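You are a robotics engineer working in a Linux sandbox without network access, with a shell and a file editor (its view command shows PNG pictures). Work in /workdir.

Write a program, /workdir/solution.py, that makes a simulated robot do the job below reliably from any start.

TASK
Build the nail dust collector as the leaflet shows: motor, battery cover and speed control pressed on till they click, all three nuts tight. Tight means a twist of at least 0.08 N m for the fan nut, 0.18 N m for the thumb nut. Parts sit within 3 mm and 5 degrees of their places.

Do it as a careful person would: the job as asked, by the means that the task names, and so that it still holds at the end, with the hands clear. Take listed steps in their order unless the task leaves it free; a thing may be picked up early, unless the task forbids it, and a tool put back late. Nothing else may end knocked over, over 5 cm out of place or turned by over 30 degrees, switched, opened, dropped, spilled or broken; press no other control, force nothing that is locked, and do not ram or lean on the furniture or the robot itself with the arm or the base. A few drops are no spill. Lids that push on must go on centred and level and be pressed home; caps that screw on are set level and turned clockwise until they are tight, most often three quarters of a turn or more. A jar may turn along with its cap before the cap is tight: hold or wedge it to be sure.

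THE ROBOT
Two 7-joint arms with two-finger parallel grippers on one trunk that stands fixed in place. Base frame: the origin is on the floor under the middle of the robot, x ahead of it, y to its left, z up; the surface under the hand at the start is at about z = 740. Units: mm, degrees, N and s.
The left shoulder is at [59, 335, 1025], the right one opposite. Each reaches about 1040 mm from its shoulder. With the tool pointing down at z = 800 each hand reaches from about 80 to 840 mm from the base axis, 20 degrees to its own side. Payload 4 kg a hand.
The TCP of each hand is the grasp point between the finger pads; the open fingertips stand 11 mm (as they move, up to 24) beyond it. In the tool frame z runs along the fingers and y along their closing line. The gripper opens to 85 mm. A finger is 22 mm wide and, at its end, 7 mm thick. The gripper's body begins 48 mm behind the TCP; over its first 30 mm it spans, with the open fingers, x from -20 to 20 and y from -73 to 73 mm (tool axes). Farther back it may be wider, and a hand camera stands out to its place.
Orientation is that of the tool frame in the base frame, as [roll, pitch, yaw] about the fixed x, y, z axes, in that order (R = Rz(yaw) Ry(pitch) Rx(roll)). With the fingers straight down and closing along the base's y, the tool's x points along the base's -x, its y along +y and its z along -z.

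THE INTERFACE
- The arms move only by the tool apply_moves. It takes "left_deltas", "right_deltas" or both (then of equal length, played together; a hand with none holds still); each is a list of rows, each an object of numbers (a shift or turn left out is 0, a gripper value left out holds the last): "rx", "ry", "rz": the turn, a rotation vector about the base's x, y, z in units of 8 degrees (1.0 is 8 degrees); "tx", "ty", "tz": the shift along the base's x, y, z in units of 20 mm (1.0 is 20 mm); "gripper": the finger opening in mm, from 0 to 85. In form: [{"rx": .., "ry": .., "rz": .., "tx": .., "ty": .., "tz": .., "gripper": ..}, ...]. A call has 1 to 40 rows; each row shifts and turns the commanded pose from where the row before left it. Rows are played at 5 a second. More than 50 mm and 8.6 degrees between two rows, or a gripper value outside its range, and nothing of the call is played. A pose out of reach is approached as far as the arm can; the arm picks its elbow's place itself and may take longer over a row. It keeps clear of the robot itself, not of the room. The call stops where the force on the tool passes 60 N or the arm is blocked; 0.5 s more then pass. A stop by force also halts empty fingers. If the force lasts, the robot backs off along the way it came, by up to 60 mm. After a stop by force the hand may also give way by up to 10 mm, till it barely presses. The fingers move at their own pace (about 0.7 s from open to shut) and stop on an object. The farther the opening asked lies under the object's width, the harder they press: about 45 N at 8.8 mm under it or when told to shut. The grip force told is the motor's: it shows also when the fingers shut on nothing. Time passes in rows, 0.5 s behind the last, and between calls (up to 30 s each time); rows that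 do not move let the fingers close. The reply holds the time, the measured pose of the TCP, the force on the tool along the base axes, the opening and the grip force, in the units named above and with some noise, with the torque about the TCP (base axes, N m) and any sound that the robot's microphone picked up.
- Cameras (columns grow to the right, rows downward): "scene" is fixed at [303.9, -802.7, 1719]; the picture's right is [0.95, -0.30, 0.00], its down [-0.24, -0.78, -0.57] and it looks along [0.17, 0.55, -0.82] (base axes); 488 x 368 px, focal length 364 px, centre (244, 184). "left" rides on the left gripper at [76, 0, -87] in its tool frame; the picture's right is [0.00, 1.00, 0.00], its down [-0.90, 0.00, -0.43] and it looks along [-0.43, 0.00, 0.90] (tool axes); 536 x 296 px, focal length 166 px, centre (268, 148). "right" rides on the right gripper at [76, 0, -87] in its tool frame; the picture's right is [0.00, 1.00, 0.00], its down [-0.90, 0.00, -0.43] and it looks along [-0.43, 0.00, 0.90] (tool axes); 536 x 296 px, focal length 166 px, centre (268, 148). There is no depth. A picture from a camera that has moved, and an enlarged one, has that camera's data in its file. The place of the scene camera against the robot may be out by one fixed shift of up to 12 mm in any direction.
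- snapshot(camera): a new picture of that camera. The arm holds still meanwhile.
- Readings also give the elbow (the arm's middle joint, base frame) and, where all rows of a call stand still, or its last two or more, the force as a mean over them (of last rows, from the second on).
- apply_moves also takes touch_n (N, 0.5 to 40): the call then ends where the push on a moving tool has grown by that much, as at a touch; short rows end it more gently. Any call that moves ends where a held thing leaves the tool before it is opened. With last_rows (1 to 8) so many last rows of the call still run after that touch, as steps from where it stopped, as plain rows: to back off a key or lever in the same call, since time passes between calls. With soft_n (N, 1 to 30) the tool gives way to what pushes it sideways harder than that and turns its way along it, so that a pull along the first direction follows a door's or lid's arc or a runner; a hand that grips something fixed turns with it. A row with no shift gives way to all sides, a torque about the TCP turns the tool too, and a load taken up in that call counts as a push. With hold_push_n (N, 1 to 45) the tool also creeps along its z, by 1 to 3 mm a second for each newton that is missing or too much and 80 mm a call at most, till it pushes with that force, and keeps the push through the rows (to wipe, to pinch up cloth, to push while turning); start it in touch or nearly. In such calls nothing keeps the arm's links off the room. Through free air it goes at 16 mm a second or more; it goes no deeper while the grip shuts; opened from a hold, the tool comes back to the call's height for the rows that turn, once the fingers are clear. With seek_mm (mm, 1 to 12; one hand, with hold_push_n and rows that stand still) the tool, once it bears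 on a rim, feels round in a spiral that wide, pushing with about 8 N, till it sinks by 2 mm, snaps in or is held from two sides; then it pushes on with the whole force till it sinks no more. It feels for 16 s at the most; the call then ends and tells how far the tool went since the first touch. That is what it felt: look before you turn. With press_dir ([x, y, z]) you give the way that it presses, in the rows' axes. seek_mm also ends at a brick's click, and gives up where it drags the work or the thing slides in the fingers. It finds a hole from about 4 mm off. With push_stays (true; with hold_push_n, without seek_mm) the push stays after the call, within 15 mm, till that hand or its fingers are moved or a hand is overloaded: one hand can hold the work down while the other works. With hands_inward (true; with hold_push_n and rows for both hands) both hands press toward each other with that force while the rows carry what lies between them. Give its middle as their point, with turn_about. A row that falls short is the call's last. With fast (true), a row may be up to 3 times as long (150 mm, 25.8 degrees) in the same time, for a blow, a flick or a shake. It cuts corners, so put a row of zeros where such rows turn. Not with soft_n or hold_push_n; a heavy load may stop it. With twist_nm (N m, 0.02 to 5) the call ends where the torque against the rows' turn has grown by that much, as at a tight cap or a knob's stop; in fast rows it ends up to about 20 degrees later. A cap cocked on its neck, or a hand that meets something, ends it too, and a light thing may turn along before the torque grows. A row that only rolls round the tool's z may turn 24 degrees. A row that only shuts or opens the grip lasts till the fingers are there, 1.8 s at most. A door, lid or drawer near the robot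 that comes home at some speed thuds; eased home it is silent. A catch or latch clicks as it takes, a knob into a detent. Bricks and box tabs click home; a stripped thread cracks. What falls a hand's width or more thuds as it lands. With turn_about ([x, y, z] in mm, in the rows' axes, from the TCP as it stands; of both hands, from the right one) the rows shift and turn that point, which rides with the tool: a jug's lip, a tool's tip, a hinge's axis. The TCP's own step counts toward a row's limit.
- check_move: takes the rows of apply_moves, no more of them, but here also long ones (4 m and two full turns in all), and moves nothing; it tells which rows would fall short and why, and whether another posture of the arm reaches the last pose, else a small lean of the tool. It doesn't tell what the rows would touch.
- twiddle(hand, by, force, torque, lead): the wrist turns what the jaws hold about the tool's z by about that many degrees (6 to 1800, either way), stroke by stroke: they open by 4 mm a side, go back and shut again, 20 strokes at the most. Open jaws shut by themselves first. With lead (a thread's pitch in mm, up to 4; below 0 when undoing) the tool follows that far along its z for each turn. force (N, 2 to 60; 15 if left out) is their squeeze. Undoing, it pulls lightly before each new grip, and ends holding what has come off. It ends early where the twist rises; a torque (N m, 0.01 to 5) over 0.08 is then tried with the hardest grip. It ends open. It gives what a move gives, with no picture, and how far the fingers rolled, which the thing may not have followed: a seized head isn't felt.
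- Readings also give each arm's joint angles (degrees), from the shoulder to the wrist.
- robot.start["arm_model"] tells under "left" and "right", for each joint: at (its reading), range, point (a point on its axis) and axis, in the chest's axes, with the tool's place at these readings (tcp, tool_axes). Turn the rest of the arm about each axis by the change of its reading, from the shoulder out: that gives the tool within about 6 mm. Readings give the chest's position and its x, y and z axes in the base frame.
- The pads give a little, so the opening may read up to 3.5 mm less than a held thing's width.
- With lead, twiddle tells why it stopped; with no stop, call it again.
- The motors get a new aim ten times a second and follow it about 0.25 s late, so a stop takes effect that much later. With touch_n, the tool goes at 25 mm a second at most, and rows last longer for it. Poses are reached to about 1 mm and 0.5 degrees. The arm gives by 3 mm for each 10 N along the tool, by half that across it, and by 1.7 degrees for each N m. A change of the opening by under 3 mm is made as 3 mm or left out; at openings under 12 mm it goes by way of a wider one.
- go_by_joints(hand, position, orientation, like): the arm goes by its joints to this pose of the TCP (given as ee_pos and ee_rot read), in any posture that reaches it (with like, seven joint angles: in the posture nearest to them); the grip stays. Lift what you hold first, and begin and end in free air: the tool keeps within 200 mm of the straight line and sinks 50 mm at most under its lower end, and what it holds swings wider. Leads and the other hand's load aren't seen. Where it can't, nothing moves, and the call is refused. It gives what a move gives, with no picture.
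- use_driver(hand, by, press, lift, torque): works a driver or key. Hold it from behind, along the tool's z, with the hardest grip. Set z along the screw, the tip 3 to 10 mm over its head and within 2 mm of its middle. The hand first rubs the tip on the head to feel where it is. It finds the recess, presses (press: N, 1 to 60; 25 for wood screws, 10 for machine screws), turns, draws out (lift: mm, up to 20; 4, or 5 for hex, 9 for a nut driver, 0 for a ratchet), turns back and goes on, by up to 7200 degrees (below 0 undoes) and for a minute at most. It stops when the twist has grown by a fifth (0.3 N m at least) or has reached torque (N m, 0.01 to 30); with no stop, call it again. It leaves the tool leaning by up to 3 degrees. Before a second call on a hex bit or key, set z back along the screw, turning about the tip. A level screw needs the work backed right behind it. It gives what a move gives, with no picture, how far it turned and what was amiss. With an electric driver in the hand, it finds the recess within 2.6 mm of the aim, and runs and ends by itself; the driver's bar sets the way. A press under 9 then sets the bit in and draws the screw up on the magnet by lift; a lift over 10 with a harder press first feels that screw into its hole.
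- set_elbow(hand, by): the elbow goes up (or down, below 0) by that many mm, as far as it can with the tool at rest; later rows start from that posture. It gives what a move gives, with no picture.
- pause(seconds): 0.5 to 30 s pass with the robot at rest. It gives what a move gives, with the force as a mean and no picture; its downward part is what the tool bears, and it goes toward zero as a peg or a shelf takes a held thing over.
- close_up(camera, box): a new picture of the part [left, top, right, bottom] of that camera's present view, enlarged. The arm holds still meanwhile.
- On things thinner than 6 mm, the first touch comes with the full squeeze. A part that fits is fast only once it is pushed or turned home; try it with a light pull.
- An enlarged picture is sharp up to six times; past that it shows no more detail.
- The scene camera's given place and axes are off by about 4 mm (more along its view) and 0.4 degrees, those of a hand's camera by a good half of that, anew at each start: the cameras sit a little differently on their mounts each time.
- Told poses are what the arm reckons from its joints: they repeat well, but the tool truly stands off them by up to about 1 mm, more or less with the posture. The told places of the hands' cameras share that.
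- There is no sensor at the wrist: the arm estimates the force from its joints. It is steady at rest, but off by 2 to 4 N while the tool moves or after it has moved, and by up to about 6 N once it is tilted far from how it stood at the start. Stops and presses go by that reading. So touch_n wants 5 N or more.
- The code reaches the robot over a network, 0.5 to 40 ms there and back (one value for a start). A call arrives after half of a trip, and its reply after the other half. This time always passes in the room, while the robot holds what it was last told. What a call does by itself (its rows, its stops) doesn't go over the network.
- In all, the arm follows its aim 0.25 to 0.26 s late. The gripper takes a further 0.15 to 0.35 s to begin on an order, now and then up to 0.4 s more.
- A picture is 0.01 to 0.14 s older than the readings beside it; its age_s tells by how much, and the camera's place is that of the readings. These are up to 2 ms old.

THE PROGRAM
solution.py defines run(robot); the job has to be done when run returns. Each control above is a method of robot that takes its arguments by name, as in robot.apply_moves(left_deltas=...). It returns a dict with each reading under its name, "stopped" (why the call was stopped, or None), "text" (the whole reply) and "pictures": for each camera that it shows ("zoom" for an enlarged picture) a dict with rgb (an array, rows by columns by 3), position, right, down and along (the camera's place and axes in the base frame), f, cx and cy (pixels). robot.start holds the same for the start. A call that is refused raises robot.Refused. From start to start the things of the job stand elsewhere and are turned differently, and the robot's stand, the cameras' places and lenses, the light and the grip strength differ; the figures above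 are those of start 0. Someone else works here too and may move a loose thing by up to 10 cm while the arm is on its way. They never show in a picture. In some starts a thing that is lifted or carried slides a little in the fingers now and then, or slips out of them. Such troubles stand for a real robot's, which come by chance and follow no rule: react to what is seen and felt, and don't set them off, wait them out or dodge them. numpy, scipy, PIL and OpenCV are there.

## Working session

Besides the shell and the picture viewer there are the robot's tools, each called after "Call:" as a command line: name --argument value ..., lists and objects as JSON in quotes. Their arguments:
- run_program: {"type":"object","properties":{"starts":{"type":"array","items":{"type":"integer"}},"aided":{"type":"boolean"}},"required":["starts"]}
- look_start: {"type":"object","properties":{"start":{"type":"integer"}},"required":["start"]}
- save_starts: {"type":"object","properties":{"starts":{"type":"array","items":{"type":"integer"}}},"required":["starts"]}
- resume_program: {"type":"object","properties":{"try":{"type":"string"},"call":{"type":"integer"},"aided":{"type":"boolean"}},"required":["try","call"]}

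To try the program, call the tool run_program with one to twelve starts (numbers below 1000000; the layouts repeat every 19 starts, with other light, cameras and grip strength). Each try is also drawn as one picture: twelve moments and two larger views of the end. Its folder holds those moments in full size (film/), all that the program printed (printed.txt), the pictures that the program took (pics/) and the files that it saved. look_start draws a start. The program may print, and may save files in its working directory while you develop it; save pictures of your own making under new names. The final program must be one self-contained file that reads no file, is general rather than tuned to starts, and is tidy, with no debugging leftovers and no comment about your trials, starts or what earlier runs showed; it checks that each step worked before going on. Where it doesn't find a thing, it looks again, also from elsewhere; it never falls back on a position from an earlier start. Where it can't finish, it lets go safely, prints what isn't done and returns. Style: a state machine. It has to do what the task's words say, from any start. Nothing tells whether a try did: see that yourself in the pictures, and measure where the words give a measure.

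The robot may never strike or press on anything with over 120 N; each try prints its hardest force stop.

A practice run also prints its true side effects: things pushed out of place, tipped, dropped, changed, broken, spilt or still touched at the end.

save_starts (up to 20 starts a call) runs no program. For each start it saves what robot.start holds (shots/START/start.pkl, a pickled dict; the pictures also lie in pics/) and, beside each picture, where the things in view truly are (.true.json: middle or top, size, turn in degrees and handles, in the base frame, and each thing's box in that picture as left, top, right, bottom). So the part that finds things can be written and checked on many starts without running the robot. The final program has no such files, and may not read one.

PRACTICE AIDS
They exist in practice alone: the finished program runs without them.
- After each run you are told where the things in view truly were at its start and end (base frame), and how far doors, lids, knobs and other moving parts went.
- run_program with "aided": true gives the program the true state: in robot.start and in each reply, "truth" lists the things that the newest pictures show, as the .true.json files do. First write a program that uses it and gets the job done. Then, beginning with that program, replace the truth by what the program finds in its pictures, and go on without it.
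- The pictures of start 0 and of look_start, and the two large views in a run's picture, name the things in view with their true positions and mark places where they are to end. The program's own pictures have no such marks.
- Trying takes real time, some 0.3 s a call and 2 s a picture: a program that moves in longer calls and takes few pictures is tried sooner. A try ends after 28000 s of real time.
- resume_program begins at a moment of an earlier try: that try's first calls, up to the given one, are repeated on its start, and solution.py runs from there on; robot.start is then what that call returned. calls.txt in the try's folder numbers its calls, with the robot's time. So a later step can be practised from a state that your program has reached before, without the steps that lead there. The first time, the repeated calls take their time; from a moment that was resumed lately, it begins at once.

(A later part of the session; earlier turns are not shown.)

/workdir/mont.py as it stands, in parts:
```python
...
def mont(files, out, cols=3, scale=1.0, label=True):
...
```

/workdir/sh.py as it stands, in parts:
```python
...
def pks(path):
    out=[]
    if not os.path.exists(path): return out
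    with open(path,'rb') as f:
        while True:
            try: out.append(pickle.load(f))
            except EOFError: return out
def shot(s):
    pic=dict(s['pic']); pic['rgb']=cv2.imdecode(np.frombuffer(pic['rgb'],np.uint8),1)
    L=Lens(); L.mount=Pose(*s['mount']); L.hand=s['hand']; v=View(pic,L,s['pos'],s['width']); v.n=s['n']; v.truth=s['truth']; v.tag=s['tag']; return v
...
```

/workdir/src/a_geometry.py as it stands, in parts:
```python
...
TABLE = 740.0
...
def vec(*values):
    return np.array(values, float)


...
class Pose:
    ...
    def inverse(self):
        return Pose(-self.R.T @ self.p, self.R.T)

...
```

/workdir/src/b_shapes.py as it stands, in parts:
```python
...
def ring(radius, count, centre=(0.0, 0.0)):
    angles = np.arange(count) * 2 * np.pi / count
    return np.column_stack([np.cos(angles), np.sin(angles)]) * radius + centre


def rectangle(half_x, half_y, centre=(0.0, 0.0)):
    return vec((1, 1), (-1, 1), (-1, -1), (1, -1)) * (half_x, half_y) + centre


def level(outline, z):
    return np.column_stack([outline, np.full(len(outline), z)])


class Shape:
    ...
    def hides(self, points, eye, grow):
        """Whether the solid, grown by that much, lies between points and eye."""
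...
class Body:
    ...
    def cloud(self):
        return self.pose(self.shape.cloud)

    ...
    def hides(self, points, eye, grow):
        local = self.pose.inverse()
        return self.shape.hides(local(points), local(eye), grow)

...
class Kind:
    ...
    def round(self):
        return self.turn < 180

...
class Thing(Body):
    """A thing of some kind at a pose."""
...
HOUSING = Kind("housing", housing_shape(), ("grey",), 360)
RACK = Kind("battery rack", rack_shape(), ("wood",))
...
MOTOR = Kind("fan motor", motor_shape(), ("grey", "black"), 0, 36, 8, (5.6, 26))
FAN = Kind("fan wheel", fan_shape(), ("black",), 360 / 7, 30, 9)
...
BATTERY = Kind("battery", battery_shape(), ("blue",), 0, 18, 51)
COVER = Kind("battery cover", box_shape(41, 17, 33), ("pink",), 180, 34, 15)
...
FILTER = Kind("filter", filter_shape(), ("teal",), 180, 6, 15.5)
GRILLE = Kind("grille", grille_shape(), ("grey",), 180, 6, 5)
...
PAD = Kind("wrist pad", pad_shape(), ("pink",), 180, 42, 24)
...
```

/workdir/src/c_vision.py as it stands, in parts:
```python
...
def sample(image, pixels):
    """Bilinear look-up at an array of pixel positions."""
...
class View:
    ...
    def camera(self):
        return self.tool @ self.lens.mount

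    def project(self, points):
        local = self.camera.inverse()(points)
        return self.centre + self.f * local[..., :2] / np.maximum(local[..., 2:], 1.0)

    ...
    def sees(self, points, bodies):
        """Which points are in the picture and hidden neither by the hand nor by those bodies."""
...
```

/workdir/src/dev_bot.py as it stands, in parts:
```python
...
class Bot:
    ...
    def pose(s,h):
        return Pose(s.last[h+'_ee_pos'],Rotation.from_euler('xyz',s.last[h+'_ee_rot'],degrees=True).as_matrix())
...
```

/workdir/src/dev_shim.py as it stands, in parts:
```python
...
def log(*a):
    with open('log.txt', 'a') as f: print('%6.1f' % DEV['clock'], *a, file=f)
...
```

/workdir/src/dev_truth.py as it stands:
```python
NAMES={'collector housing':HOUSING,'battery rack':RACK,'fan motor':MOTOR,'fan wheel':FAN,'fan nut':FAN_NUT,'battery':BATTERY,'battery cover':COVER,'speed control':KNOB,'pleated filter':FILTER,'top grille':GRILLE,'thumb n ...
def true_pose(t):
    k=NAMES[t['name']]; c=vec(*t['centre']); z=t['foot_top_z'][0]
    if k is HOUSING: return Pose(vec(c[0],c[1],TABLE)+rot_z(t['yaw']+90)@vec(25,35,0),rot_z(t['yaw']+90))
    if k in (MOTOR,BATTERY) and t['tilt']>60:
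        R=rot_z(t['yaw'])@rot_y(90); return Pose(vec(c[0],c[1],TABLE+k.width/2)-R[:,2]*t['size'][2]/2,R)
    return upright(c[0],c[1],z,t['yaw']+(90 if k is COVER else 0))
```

```bash
cd /workdir && cat src/dev_truth.py src/dev_shim.py src/dev_job.py src/dev_standin.py; cat dv.py sh.py lg.sh
```

```text
NAMES={'collector housing':HOUSING,'battery rack':RACK,'fan motor':MOTOR,'fan wheel':FAN,'fan nut':FAN_NUT,'battery':BATTERY,'battery cover':COVER,'speed control':KNOB,'pleated filter':FILTER,'top grille':GRILLE,'thumb nut':THUMB_NUT,'wrist pad':PAD}
def true_pose(t):
    k=NAMES[t['name']]; c=vec(*t['centre']); z=t['foot_top_z'][0]
    if k is HOUSING: return Pose(vec(c[0],c[1],TABLE)+rot_z(t['yaw']+90)@vec(25,35,0),rot_z(t['yaw']+90))
    if k in (MOTOR,BATTERY) and t['tilt']>60:
        R=rot_z(t['yaw'])@rot_y(90); return Pose(vec(c[0],c[1],TABLE+k.width/2)-R[:,2]*t['size'][2]/2,R)
    return upright(c[0],c[1],z,t['yaw']+(90 if k is COVER else 0))


# ---- dev shim ----
import pickle, time as _time
np.set_printoptions(precision=1, suppress=True, linewidth=200)
DEV = dict(tag='', truth={}, clock=0.0, calls=0, shots=0, last_truth=None)
def log(*a):
    with open('log.txt', 'a') as f: print('%6.1f' % DEV['clock'], *a, file=f)
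class Proxy:
    def __init__(s, robot):
        s._r = robot; s.start = robot.start; s.Refused = robot.Refused
    def __getattr__(s, name):
        fn = getattr(s._r, name)
        def call(**kw):
            DEV['calls'] += 1
            try: o = fn(**kw)
            except s._r.Refused as e:
                log('   #%d' % DEV['calls'], name, 'REFUSED', str(e)[:300]); raise
            if 'truth' in o and name in ('close_up', 'snapshot'): DEV['last_truth'] = o['truth']; DEV.setdefault('recent', []).extend(o['truth'])
            if 'clock' in o: DEV['clock'] = o['clock']
            if name in ('close_up', 'snapshot'): return o
            h = kw.get('hand') or ('left' if 'left_deltas' in kw else 'right')
            rows = kw.get(h + '_deltas')
            d = ''
            if rows:
                t = [sum(r.get(k, 0) for r in rows) * u for k, u in (('tx', 20), ('ty', 20), ('tz', 20), ('rz', 8))]
                d = '%dr d(%.1f %.1f %.1f rz%.0f)' % (len(rows), *t) + (' g%.0f' % rows[0]['gripper'] if 'gripper' in rows[0] else '')
            opt = {k: v for k, v in kw.items() if 'deltas' not in k and k not in ('hand', 'position', 'orientation', 'like')}
            heard = [l for l in o['text'].splitlines() if l.startswith('heard')]
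            R = Rotation.from_euler('xyz', o[h + '_ee_rot'], True).as_matrix()
            log('   #%d' % DEV['calls'], h[0], name[:5], d, opt or '', '->', np.array(o[h + '_ee_pos']), 'yaw %.1f ln %.1f' % (heading(R[:, 0]), 180 - Pose(R=R).tilt), 'F', np.array(o[h + '_ft_force']), 'Mz %.2f' % o[h + '_wrist_torque'][2],
                'w %.1f/%.0f' % (o[h + '_width'], o[h + '_finger_force']), ('q' + str(np.round(o[h + '_joint angles']).astype(int))) if name != 'apply_moves' else '', 'STOP:' + str(o['stopped'])[:70] if o.get('stopped') else '', *heard,
                'REACH' if 'out of reach' in o['text'] else '')
            return o
        return call
_view_init = View.__init__
def _recording_init(self, picture, lens, position, opening):
    _view_init(self, picture, lens, position, opening)
    truth = list({(t['name'], tuple(t['centre'])): t for t in DEV.pop('recent', [])}.values())
    self.truth = truth
    hand = getattr(lens, 'hand', '')
    pic = dict(picture); pic['rgb'] = cv2.imencode('.png', np.asarray(pic['rgb']))[1].tobytes()
    with open('shots.pks', 'ab') as f:
        pickle.dump(dict(hand=hand, tag=DEV['tag'], pic=pic, pos=np.array(position), width=opening, truth=truth, mount=(lens.mount.p, lens.mount.R), call=DEV['calls'], n=DEV['shots'], extra=DEV.get('extra')), f)
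    self.n = DEV['shots']; DEV['shots'] += 1
View.__init__ = _recording_init
_arm_init = Arm.__init__
def _named_init(self, robot, name):
    _arm_init(self, robot, name); self.lens.hand = name
Arm.__init__ = _named_init


# ---- dev: logging of the job ----
import traceback, os
_fit, _calibrate = fit, calibrate
def _truth_near(view, kind, pose):
    c = [t for t in getattr(view, 'truth', []) if NAMES.get(t['name']) is kind]
    mid = pose(kind.shape.cloud.max(0) / 2 + kind.shape.cloud.min(0) / 2)
    return min(c, key=lambda t: norm(vec(*t['centre']) - mid), default=None), mid
def fit(views, body, others, play, frame=None):
    f = _fit(views, body, others, play, frame)
    if DEV.get('quiet'): return f
    kind = getattr(body, 'kind', None); ref = frame or body.pose
    d = ref.inverse() @ f.pose @ body.pose.inverse() @ ref
    t, mid = _truth_near(views[0], kind, f.pose) if kind else (None, None)
    log('  FIT', 'inhand' if frame else '', kind.name if kind else '?', 'v%d' % views[0].n, 'sup %.2f seen %.2f' % (f.support, f.seen), 'd', d.p.round(2).tolist(), to_rotvec(d.R).round(1).tolist(), 'at', f.pose.p, 'yaw %.1f' % f.pose.yaw,
        ('| truth-fit %s tilt %s yaw %s z %s' % ((vec(*t['centre']) - mid).round(1).tolist(), t['tilt'], t['yaw'], t['foot_top_z'])) if t else '')
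    with open('fits.pks', 'ab') as o:
        pickle.dump(dict(n=views[0].n, kind=kind.name, pose=(body.pose.p, body.pose.R), play=play, frame=None if frame is None else (frame.p, frame.R), out=(f.pose.p, f.pose.R), support=f.support, seen=f.seen, tag=DEV['tag'],
                         others=[(x.kind.name, x.pose.p, x.pose.R) for x in others]), o)
    return f
def calibrate(views, housing, others):
    DEV['quiet'] = True; f = _calibrate(views, housing, others); DEV['quiet'] = False
    d = CAMERA.inverse() @ views[0].lens.mount
    log('  CALIB sup %.2f' % f.support, f.pose.p, 'yaw %.2f' % f.pose.yaw, 'mount', d.p.round(2).tolist(), to_rotvec(d.R).round(2).tolist()); return f
def _wrap_state(name):
    fn = getattr(Job, name)
    def state(self):
        DEV['tag'] = '%s %d' % (name, self.world.done); DEV['job'] = self
        log('==', name.upper(), self.world.done, STEPS[self.world.done].kind.name if self.world.done < len(STEPS) else '')
        if DEV['clock'] > DEV.get('limit', 3000) and name != 'finish': self.reason = 'dev time limit'; return State.FINISH
        if self.world.done >= DEV.get('stop_after', 99) and name == 'plan': return State.FINISH
        t0 = _time.process_time()
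        try: out = fn(self)
        except Trouble as e:
            log('!! TROUBLE', type(e).__name__, e); raise
        if name == 'plan' and self.move:
            m = self.move; log('  MOVE', m.arm.name, m.part.kind.name, 'final' if m.final else 'to %s' % m.goal.p, 'from', m.part.pose.p, 'lean %.0f > %.0f' % (180 - (m.part.pose @ m.grasp).tilt, 180 - (m.goal @ m.grasp).tilt), 'w', m.grasp.width, 'cpu %.1f' % (_time.process_time() - t0))
        return out
    setattr(Job, name, state)
for _s in State:
    if _s is not State.END: _wrap_state(_s.name.lower())
_take_stock = World.take_stock
def _logged_stock(self, views, held=None):
    before = list(self.known); t0 = _time.process_time(); DEV['quiet'] = True
    with open('stock.pks', 'ab') as o:
        pickle.dump(dict(views=[v.n for v in views], done=self.done, known=[(x.kind.name, x.pose.p, x.pose.R) for x in self.known], held=self.known.index(held) if held in self.known else None, tag=DEV['tag']), o)
    _take_stock(self, views, held); DEV['quiet'] = False
    log('  STOCK', ['v%d' % v.n for v in views], 'gone', [(t.kind.name, t.pose.p) for t in before if t not in self.known], 'new', [(t.kind.name, t.pose.p, round(t.pose.tilt)) for t in self.known if t not in before], 'lacking', [k.name for k in self.lacking()], 'cpu %.1f' % (_time.process_time() - t0))
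World.take_stock = _logged_stock
def run(robot):
    job = Job(Proxy(robot))
    try: job.run()
    except Exception:
        log(traceback.format_exc()); print(traceback.format_exc()[-600:])
    log('END', job.world.done)


# ---- dev: truth in place of detection ----
def _truths(views, kind):
    T = {}
    for v in views:
        for t in v.truth:
            if NAMES.get(t['name']) is kind: T[tuple(t['centre'])] = t
    return list(T.values())
def gone(views, thing, others):
    if thing.kind is LEAFLET: return False
    v = views[-1]
    if not v.sees(np.array([thing.cloud.mean(0)]), others)[0]: return False
    return not any(norm(true_pose(t).p - thing.pose.p) < 6 and abs(true_pose(t).tilt - thing.pose.tilt) < 20 for t in _truths([v], thing.kind))
def detect(views, kind, others):
    if kind is LEAFLET:
        h = [o for o in others if o.kind is HOUSING][0]
        return Thing(kind, upright(*(h.pose.p + vec(198, -25, 0))))
    for t in _truths(views[-1:], kind) + _truths(views, kind):
        p = true_pose(t)
        if any(o.kind is kind and norm(o.pose.p - p.p) < 12 for o in others): continue
        if t['tilt'] > 10 and kind not in (MOTOR, BATTERY): log('  ODD ATTITUDE', t); continue
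        return Thing(kind, p.shifted(np.append(np.random.normal(0, .7, 2), 0)))
import sys, pickle, glob, json, time, numpy as np, cv2
from mont import mont
for _f in ('a_geometry','b_shapes','c_vision'):
    exec(compile(open(f'/workdir/src/{_f}.py').read(),_f,'exec'))
import os
if os.path.exists('/workdir/src/c2_detect.py'): exec(compile(open('/workdir/src/c2_detect.py').read(),'c2','exec'))
np.set_printoptions(precision=2,suppress=True,linewidth=170)
exec(open('/workdir/src/dev_truth.py').read())
def load(run):
    S=pickle.load(open(f'/workdir/runs/{run}/shots.pkl','rb'))
    L={'left':Lens(),'right':Lens()}
    S=[s for s in S if s['hand']!='scene']
    for s in S: s['v']=View(s['pic'],L[s['hand']],s['pos'],s['width'])
    return S,L
def draw(v,body,others=(),scale=2,im=None,reach=.8):
    if im is None: im=cv2.resize(v.rgb,None,fx=scale,fy=scale,interpolation=cv2.INTER_CUBIC)
    f=Profiles(v,body,others,2)
    if len(f.points):
        o,c=f.nearest(reach)
        for p,oo,cc in zip((v.project(f.points)+.5)*scale-.5,o,c):
            cv2.circle(im,tuple(np.round(p*8).astype(int).tolist()),9,(0,255,0) if cc>.5 and abs(oo)<max(.6,f.pixel) else (255,0,0) if cc>.5 else (0,128,255),-1,cv2.LINE_AA,3)
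    return im
def text(im,t):
    cv2.putText(im,t,(4,18),0,.6,(255,255,0),1,cv2.LINE_AA); return im
def loads(run,own=True):
    S=[]; L={'left':Lens(),'right':Lens()}
    with open(f'/workdir/runs/{run}/shots.pks','rb') as f:
        while True:
            try: s=pickle.load(f)
            except EOFError: break
            s['pic']['rgb']=cv2.imdecode(np.frombuffer(s['pic']['rgb'],np.uint8),1)
            s['v']=View(s['pic'],L[s['hand']],s['pos'],s['width']); S.append(s)
            if own: L[s['hand']].mount=Pose(*s['mount'])
    return S,L
# sh.py cols scale run:n,n,n ...  -> v/a.png with the recorded fits drawn
from dv import *
KINDS={k.name:k for k in (HOUSING,RACK,LEAFLET,MOTOR,FAN,FAN_NUT,BATTERY,COVER,KNOB,FILTER,GRILLE,THUMB_NUT,PAD)}
def pks(path):
    out=[]
    if not os.path.exists(path): return out
    with open(path,'rb') as f:
        while True:
            try: out.append(pickle.load(f))
            except EOFError: return out
def shot(s):
    pic=dict(s['pic']); pic['rgb']=cv2.imdecode(np.frombuffer(pic['rgb'],np.uint8),1)
    L=Lens(); L.mount=Pose(*s['mount']); L.hand=s['hand']; v=View(pic,L,s['pos'],s['width']); v.n=s['n']; v.truth=s['truth']; v.tag=s['tag']; return v
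if __name__=='__main__':
    ims=[]
    for a in sys.argv[3:]:
        run,ns=a.split(':'); S=pks(f'runs/{run}/shots.pks'); F={f['n']:f for f in pks(f'runs/{run}/fits.pks')}
        for n in ns.split(','):
            raw=n.endswith('r'); n=int(n.rstrip('r')); v=shot(S[n]); f=F.get(n); sc=296/v.rgb.shape[0]
            im=cv2.resize(v.rgb,None,fx=sc,fy=sc,interpolation=cv2.INTER_AREA)
            if f and not raw: im=draw(v,Body(KINDS[f['kind']].shape,Pose(*f['out'])),[Body(KINDS[k].shape,Pose(p,R)) for k,p,R in f['others']],sc,im)
            ims.append(text(im,'%s v%d %s %s'%(run[4:],n,v.tag,'%.2f'%f['support'] if f else '')))
    mont(ims,'v/a.png',int(sys.argv[1]),float(sys.argv[2]))
#!/bin/bash
# lg.sh run [from-pattern] [n]
f=/workdir/runs/$1/log.txt
if [ -n "$2" ]; then awk -v p="$2" 'f||$0~p{f=1;print}' $f | head -${3:-60}; else cat $f; fi | cut -c1-${W:-220}
```

```bash
cd /workdir && cat mont.py | head -30; python3 - <<'E'
from sh import *
ims=[]
for r in (0,5):
    S=pks(f'runs/022_start{r}/shots.pks')
    print(r,[(s['n'],s['tag'],s['hand'][0]) for s in S][:20])
    for n in range(4):
        v=shot(S[n]); print(v.rgb.shape,v.f,v.centre,v.camera.p)
        ims.append(v.rgb)
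mont(ims,'v/a.png',2,0.75)
E
```

```text
import sys
from PIL import Image, ImageDraw
def mont(files, out, cols=3, scale=1.0, label=True):
    ims=[Image.open(f).convert('RGB') if isinstance(f,str) else Image.fromarray(f) for f in files]
    ims=[i.resize((int(i.width*scale),int(i.height*scale)),Image.LANCZOS) for i in ims]
    w=max(i.width for i in ims); h=max(i.height for i in ims)
    rows=(len(ims)+cols-1)//cols
    M=Image.new('RGB',(w*cols,h*rows))
    d=ImageDraw.Draw(M)
    for k,i in enumerate(ims):
        M.paste(i,((k%cols)*w,(k//cols)*h))
        if label and isinstance(files[k],str): d.text(((k%cols)*w+2,(k//cols)*h+2),'/'.join(files[k].split('/')[-3:]),fill=(255,255,0))
    M.save(out)
if __name__=='__main__':
    mont(sys.argv[4:],sys.argv[1],int(sys.argv[2]),float(sys.argv[3]))
0 [(0, 'survey 0', 'l'), (1, 'survey 0', 'l'), (2, 'survey 0', 'r'), (3, 'survey 0', 'r'), (4, 'calibrate 0', 'r'), (5, 'calibrate 0', 'r'), (6, 'calibrate 0', 'r'), (7, 'calibrate 0', 'l'), (8, 'calibrate 0', 'l'), (9, 'calibrate 0', 'l'), (10, 'approach 0', 'l'), (11, 'grasp 0', 'l'), (12, 'grasp 0', 'l'), (13, 'set_down 0', 'l'), (14, 'approach 0', 'l'), (15, 'approach 0', 'l'), (16, 'grasp 0', 'l'), (17, 'survey 0', 'l'), (18, 'approach 0', 'l'), (19, 'grasp 0', 'l')]
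(592, 1072, 3) 495.2 [535.5 440.2] [ 420.26  250.15 1169.55]
(592, 1072, 3) 495.2 [535.5 440.2] [ 729.65  200.35 1170.36]
(592, 1072, 3) 495.2 [535.5 440.2] [ 730.19 -399.91 1170.03]
(592, 1072, 3) 495.2 [535.5 440.2] [ 420.29 -400.12 1169.63]
5 [(0, 'survey 0', 'l'), (1, 'survey 0', 'l'), (2, 'survey 0', 'r'), (3, 'survey 0', 'r'), (4, 'calibrate 0', 'r'), (5, 'calibrate 0', 'r'), (6, 'calibrate 0', 'r'), (7, 'calibrate 0', 'l'), (8, 'calibrate 0', 'l'), (9, 'calibrate 0', 'l'), (10, 'approach 0', 'r'), (11, 'grasp 0', 'r'), (12, 'grasp 0', 'r'), (13, 'set_down 0', 'r'), (14, 'approach 0', 'l'), (15, 'approach 0', 'l'), (16, 'grasp 0', 'l'), (17, 'survey 0', 'l'), (18, 'approach 0', 'l'), (19, 'grasp 0', 'l')]
(592, 1072, 3) 495.2 [535.5 440.2] [ 420.23  248.96 1170.07]
(592, 1072, 3) 495.2 [535.5 440.2] [ 730.65  199.99 1170.4 ]
(592, 1072, 3) 495.2 [535.5 440.2] [ 729.89 -400.54 1170.15]
(592, 1072, 3) 495.2 [535.5 440.2] [ 419.93 -400.22 1170.13]
```

View /workdir/v/a.png

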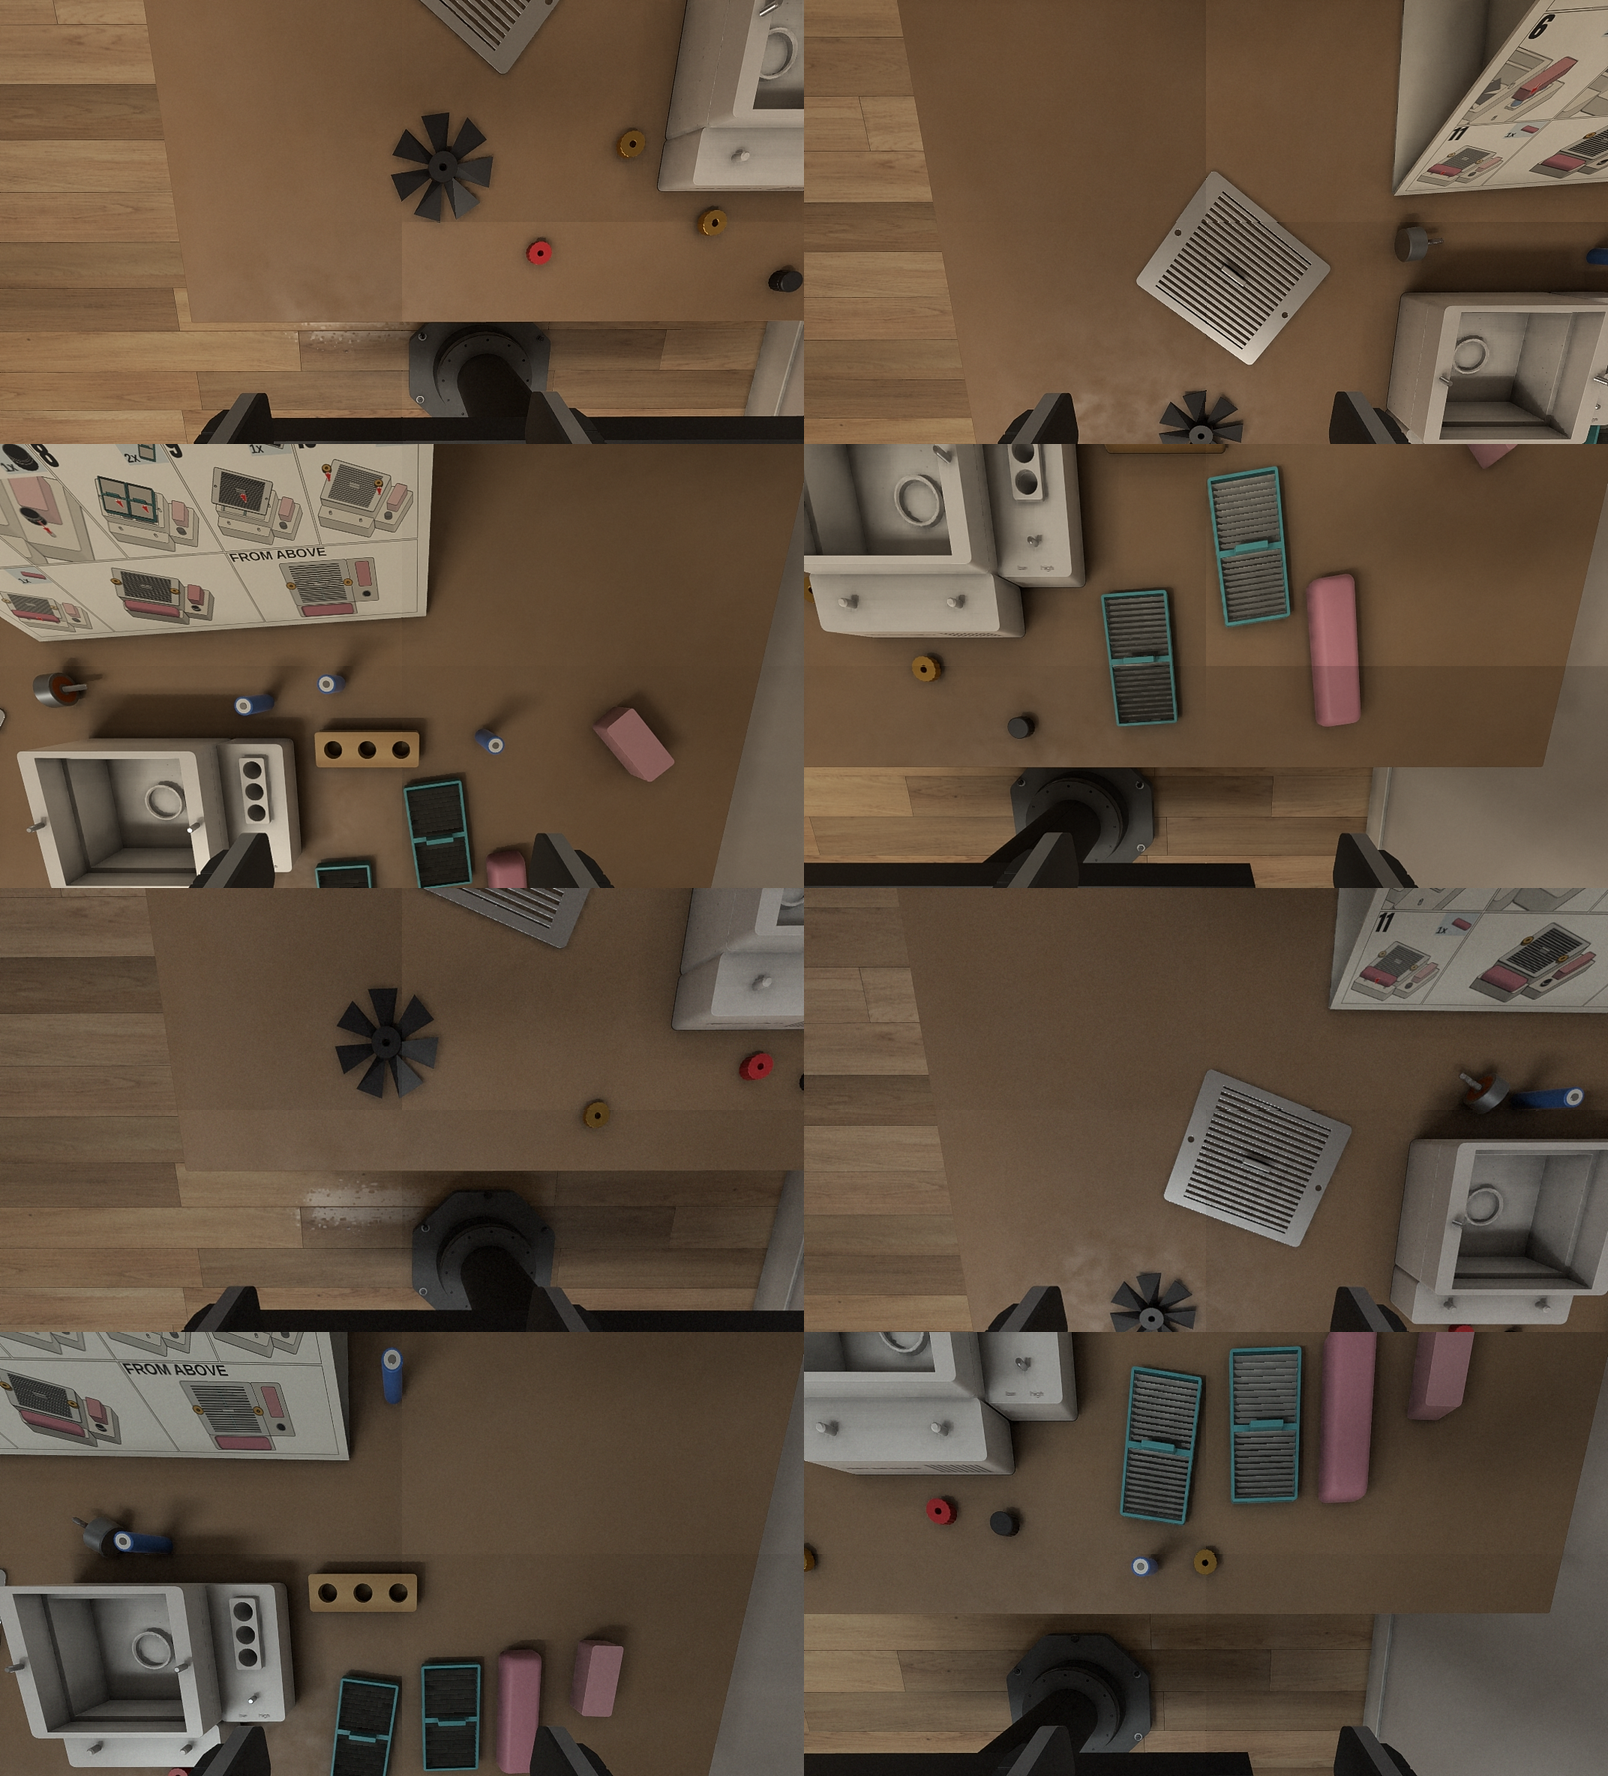

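```bash
cd /workdir && cat > t_col.py <<'E'
from sh import *
import collections
def feats(v):
    L=np.log(v.smooth+6)
    return np.dstack([L[...,0]-L[...,1],L[...,1]-L[...,2],L.mean(2)])
def table_feat(v,F):
    g=level(vec(*itertools.product(range(300,860,12),range(-550,420,12))),TABLE)
    g=g[v.sees(g,[])]
    return np.median(sample(F,v.project(g)),0)
D=collections.defaultdict(list)
for r in (0,3,4,5,9,13,14,17):
    S=pks(f'runs/022_start{r}/shots.pks')
    row=[]
    for n in range(4):
        v=shot(S[n]); F=feats(v); t=table_feat(v,F); row.append(t)
        T=[Thing(NAMES[x['name']],true_pose(x)) for x in v.truth if x['name'] in NAMES]
        for th in T:
            k=th.kind; top=k.shape.cloud[:,2].max()
            if k is HOUSING: pts=level(np.vstack([rectangle(72,78),rectangle(15,70,(-100,0)),rectangle(65,25,(0,-121))]),0); pts[:,2]=[83]*4+[52]*4+[42]*4
            elif k is MOTOR: pts=th.pose.inverse()(np.array([th.pose((0,0,22))+vec(a,b,0) for a,b in ring(4,6)]))
            elif k is FAN: pts=level(ring(9,8),16.8)
            elif k is BATTERY: pts=level(ring(8,8),40)
            elif k is FILTER: pts=level(np.vstack([rectangle(32.5,50),rectangle(32.5,20),rectangle(20,66)]),13.5)
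            elif k is GRILLE: pts=level(np.vstack([rectangle(80,30),rectangle(80,60),rectangle(40,70)]),3)
            elif k is RACK: pts=level(np.vstack([rectangle(19,10),rectangle(53,10)]),22)
            elif k in (COVER,PAD): pts=level(np.vstack([rectangle(30,9),rectangle(10,9)]),top)
            else: pts=level(ring(7.5,8),top)
            P=th.pose(pts); ok=v.sees(P,[o for o in T if o is not th])
            if k is BATTERY: ok&=~th.hides(P+(P-th.pose((0,0,40)))*.3,v.camera.p,0)
            if ok.sum()>2: D[k.name].append(np.median(sample(F,v.project(P[ok])),0)-t)
        g=level(vec(*itertools.product(range(300,860,12),range(-550,420,12))),TABLE); g=g[v.sees(g,T)]; g=g[g[:,0]<720]
        D['table'].extend((sample(F,v.project(g))-t)[::5])
    print(r,np.array(row).round(2).tolist())
for k,a in D.items():
    a=np.array(a); print('%-14s'%k,len(a),*[np.percentile(a[:,i],[1,10,50,90,99]) for i in range(3)])
E
python3 t_col.py
```

```text
0 [[0.27000001072883606, 0.33000001311302185, 4.510000228881836], [0.25, 0.28999999165534973, 4.440000057220459], [0.2199999988079071, 0.27000001072883606, 4.409999847412109], [0.23000000417232513, 0.28999999165534973, 4.420000076293945]]
3 [[0.14000000059604645, 0.1899999976158142, 4.619999885559082], [0.1599999964237213, 0.20000000298023224, 4.519999980926514], [0.18000000715255737, 0.1899999976158142, 4.340000152587891], [0.1899999976158142, 0.20000000298023224, 4.329999923706055]]
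4 [[0.20999999344348907, 0.23000000417232513, 4.539999961853027], [0.1899999976158142, 0.20000000298023224, 4.53000020980835], [0.20000000298023224, 0.1899999976158142, 4.420000076293945], [0.20999999344348907, 0.20999999344348907, 4.409999847412109]]
5 [[0.20999999344348907, 0.25, 4.320000171661377], [0.18000000715255737, 0.20000000298023224, 4.389999866485596], [0.1599999964237213, 0.1899999976158142, 4.340000152587891], [0.17000000178813934, 0.2199999988079071, 4.349999904632568]]
9 [[0.25, 0.20000000298023224, 4.610000133514404], [0.23999999463558197, 0.18000000715255737, 4.539999961853027], [0.1899999976158142, 0.1899999976158142, 4.460000038146973], [0.20999999344348907, 0.2199999988079071, 4.420000076293945]]
13 [[0.18000000715255737, 0.2199999988079071, 4.610000133514404], [0.1599999964237213, 0.1899999976158142, 4.559999942779541], [0.2199999988079071, 0.23999999463558197, 4.460000038146973], [0.20999999344348907, 0.23000000417232513, 4.460000038146973]]
14 [[0.029999999329447746, 0.12999999523162842, 4.539999961853027], [0.0, 0.10000000149011612, 4.539999961853027], [0.15000000596046448, 0.20000000298023224, 4.360000133514404], [0.14000000059604645, 0.20999999344348907, 4.389999866485596]]
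17 [[0.27000001072883606, 0.2800000011920929, 4.510000228881836], [0.25999999046325684, 0.23999999463558197, 4.420000076293945], [0.23000000417232513, 0.25999999046325684, 4.46999979019165], [0.2199999988079071, 0.25, 4.5]]
fan wheel      11 [-0.19 -0.19 -0.18 -0.17 -0.16] [-0.25 -0.25 -0.23 -0.2  -0.19] [-0.89 -0.81 -0.56 -0.16 -0.11]
grille         15 [-0.19 -0.18 -0.16 -0.14 -0.13] [-0.2  -0.19 -0.18 -0.15 -0.13] [0.06 0.14 0.35 0.84 0.96]
fan nut        15 [-0.02  0.45  0.95  0.98  1.  ] [-0.31 -0.3  -0.28 -0.19 -0.1 ] [-0.43 -0.37 -0.24  0.14  0.26]
speed control  12 [-0.18 -0.18 -0.17 -0.14 -0.09] [-0.24 -0.23 -0.21 -0.19 -0.12] [-0.89 -0.88 -0.51 -0.26 -0.24]
thumb nut      27 [-0.14  0.01  0.08  0.11  0.12] [-0.03  0.39  0.47  0.52  0.56] [-0.42 -0.36 -0.11  0.47  0.92]
table          6109 [-0.18 -0.14  0.    0.03  0.07] [-0.21 -0.16  0.01  0.05  0.14] [-1.04 -0.36  0.    0.26  0.68]
fan motor      14 [-0.18 -0.18 -0.09  0.18  0.53] [-0.21 -0.2  -0.11  0.18  0.65] [-1.11 -0.97 -0.48 -0.19 -0.16]
battery        34 [-0.56 -0.53 -0.38 -0.2  -0.07] [-0.64 -0.61 -0.54 -0.4  -0.17] [-0.76 -0.55 -0.34 -0.19 -0.07]
filter         35 [-0.71 -0.64 -0.57 -0.34 -0.16] [-0.24 -0.23 -0.21 -0.13 -0.05] [-0.93 -0.69 -0.11  0.11  0.27]
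battery cover  12 [-0.01  0.08  0.1   0.12  0.12] [-0.25 -0.25 -0.24 -0.21 -0.21] [0.23 0.27 0.39 0.52 0.61]
battery rack   10 [-0.02 -0.02  0.01  0.03  0.03] [0.07 0.08 0.14 0.17 0.18] [0.2  0.21 0.29 0.34 0.37]
wrist pad      13 [0.15 0.18 0.2  0.21 0.23] [-0.31 -0.31 -0.29 -0.27 -0.24] [0.07 0.15 0.3  0.39 0.44]
housing        11 [-0.17 -0.17 -0.15 -0.14 -0.14] [-0.19 -0.19 -0.16 -0.15 -0.14] [0.13 0.47 0.56 0.65 0.66]
```

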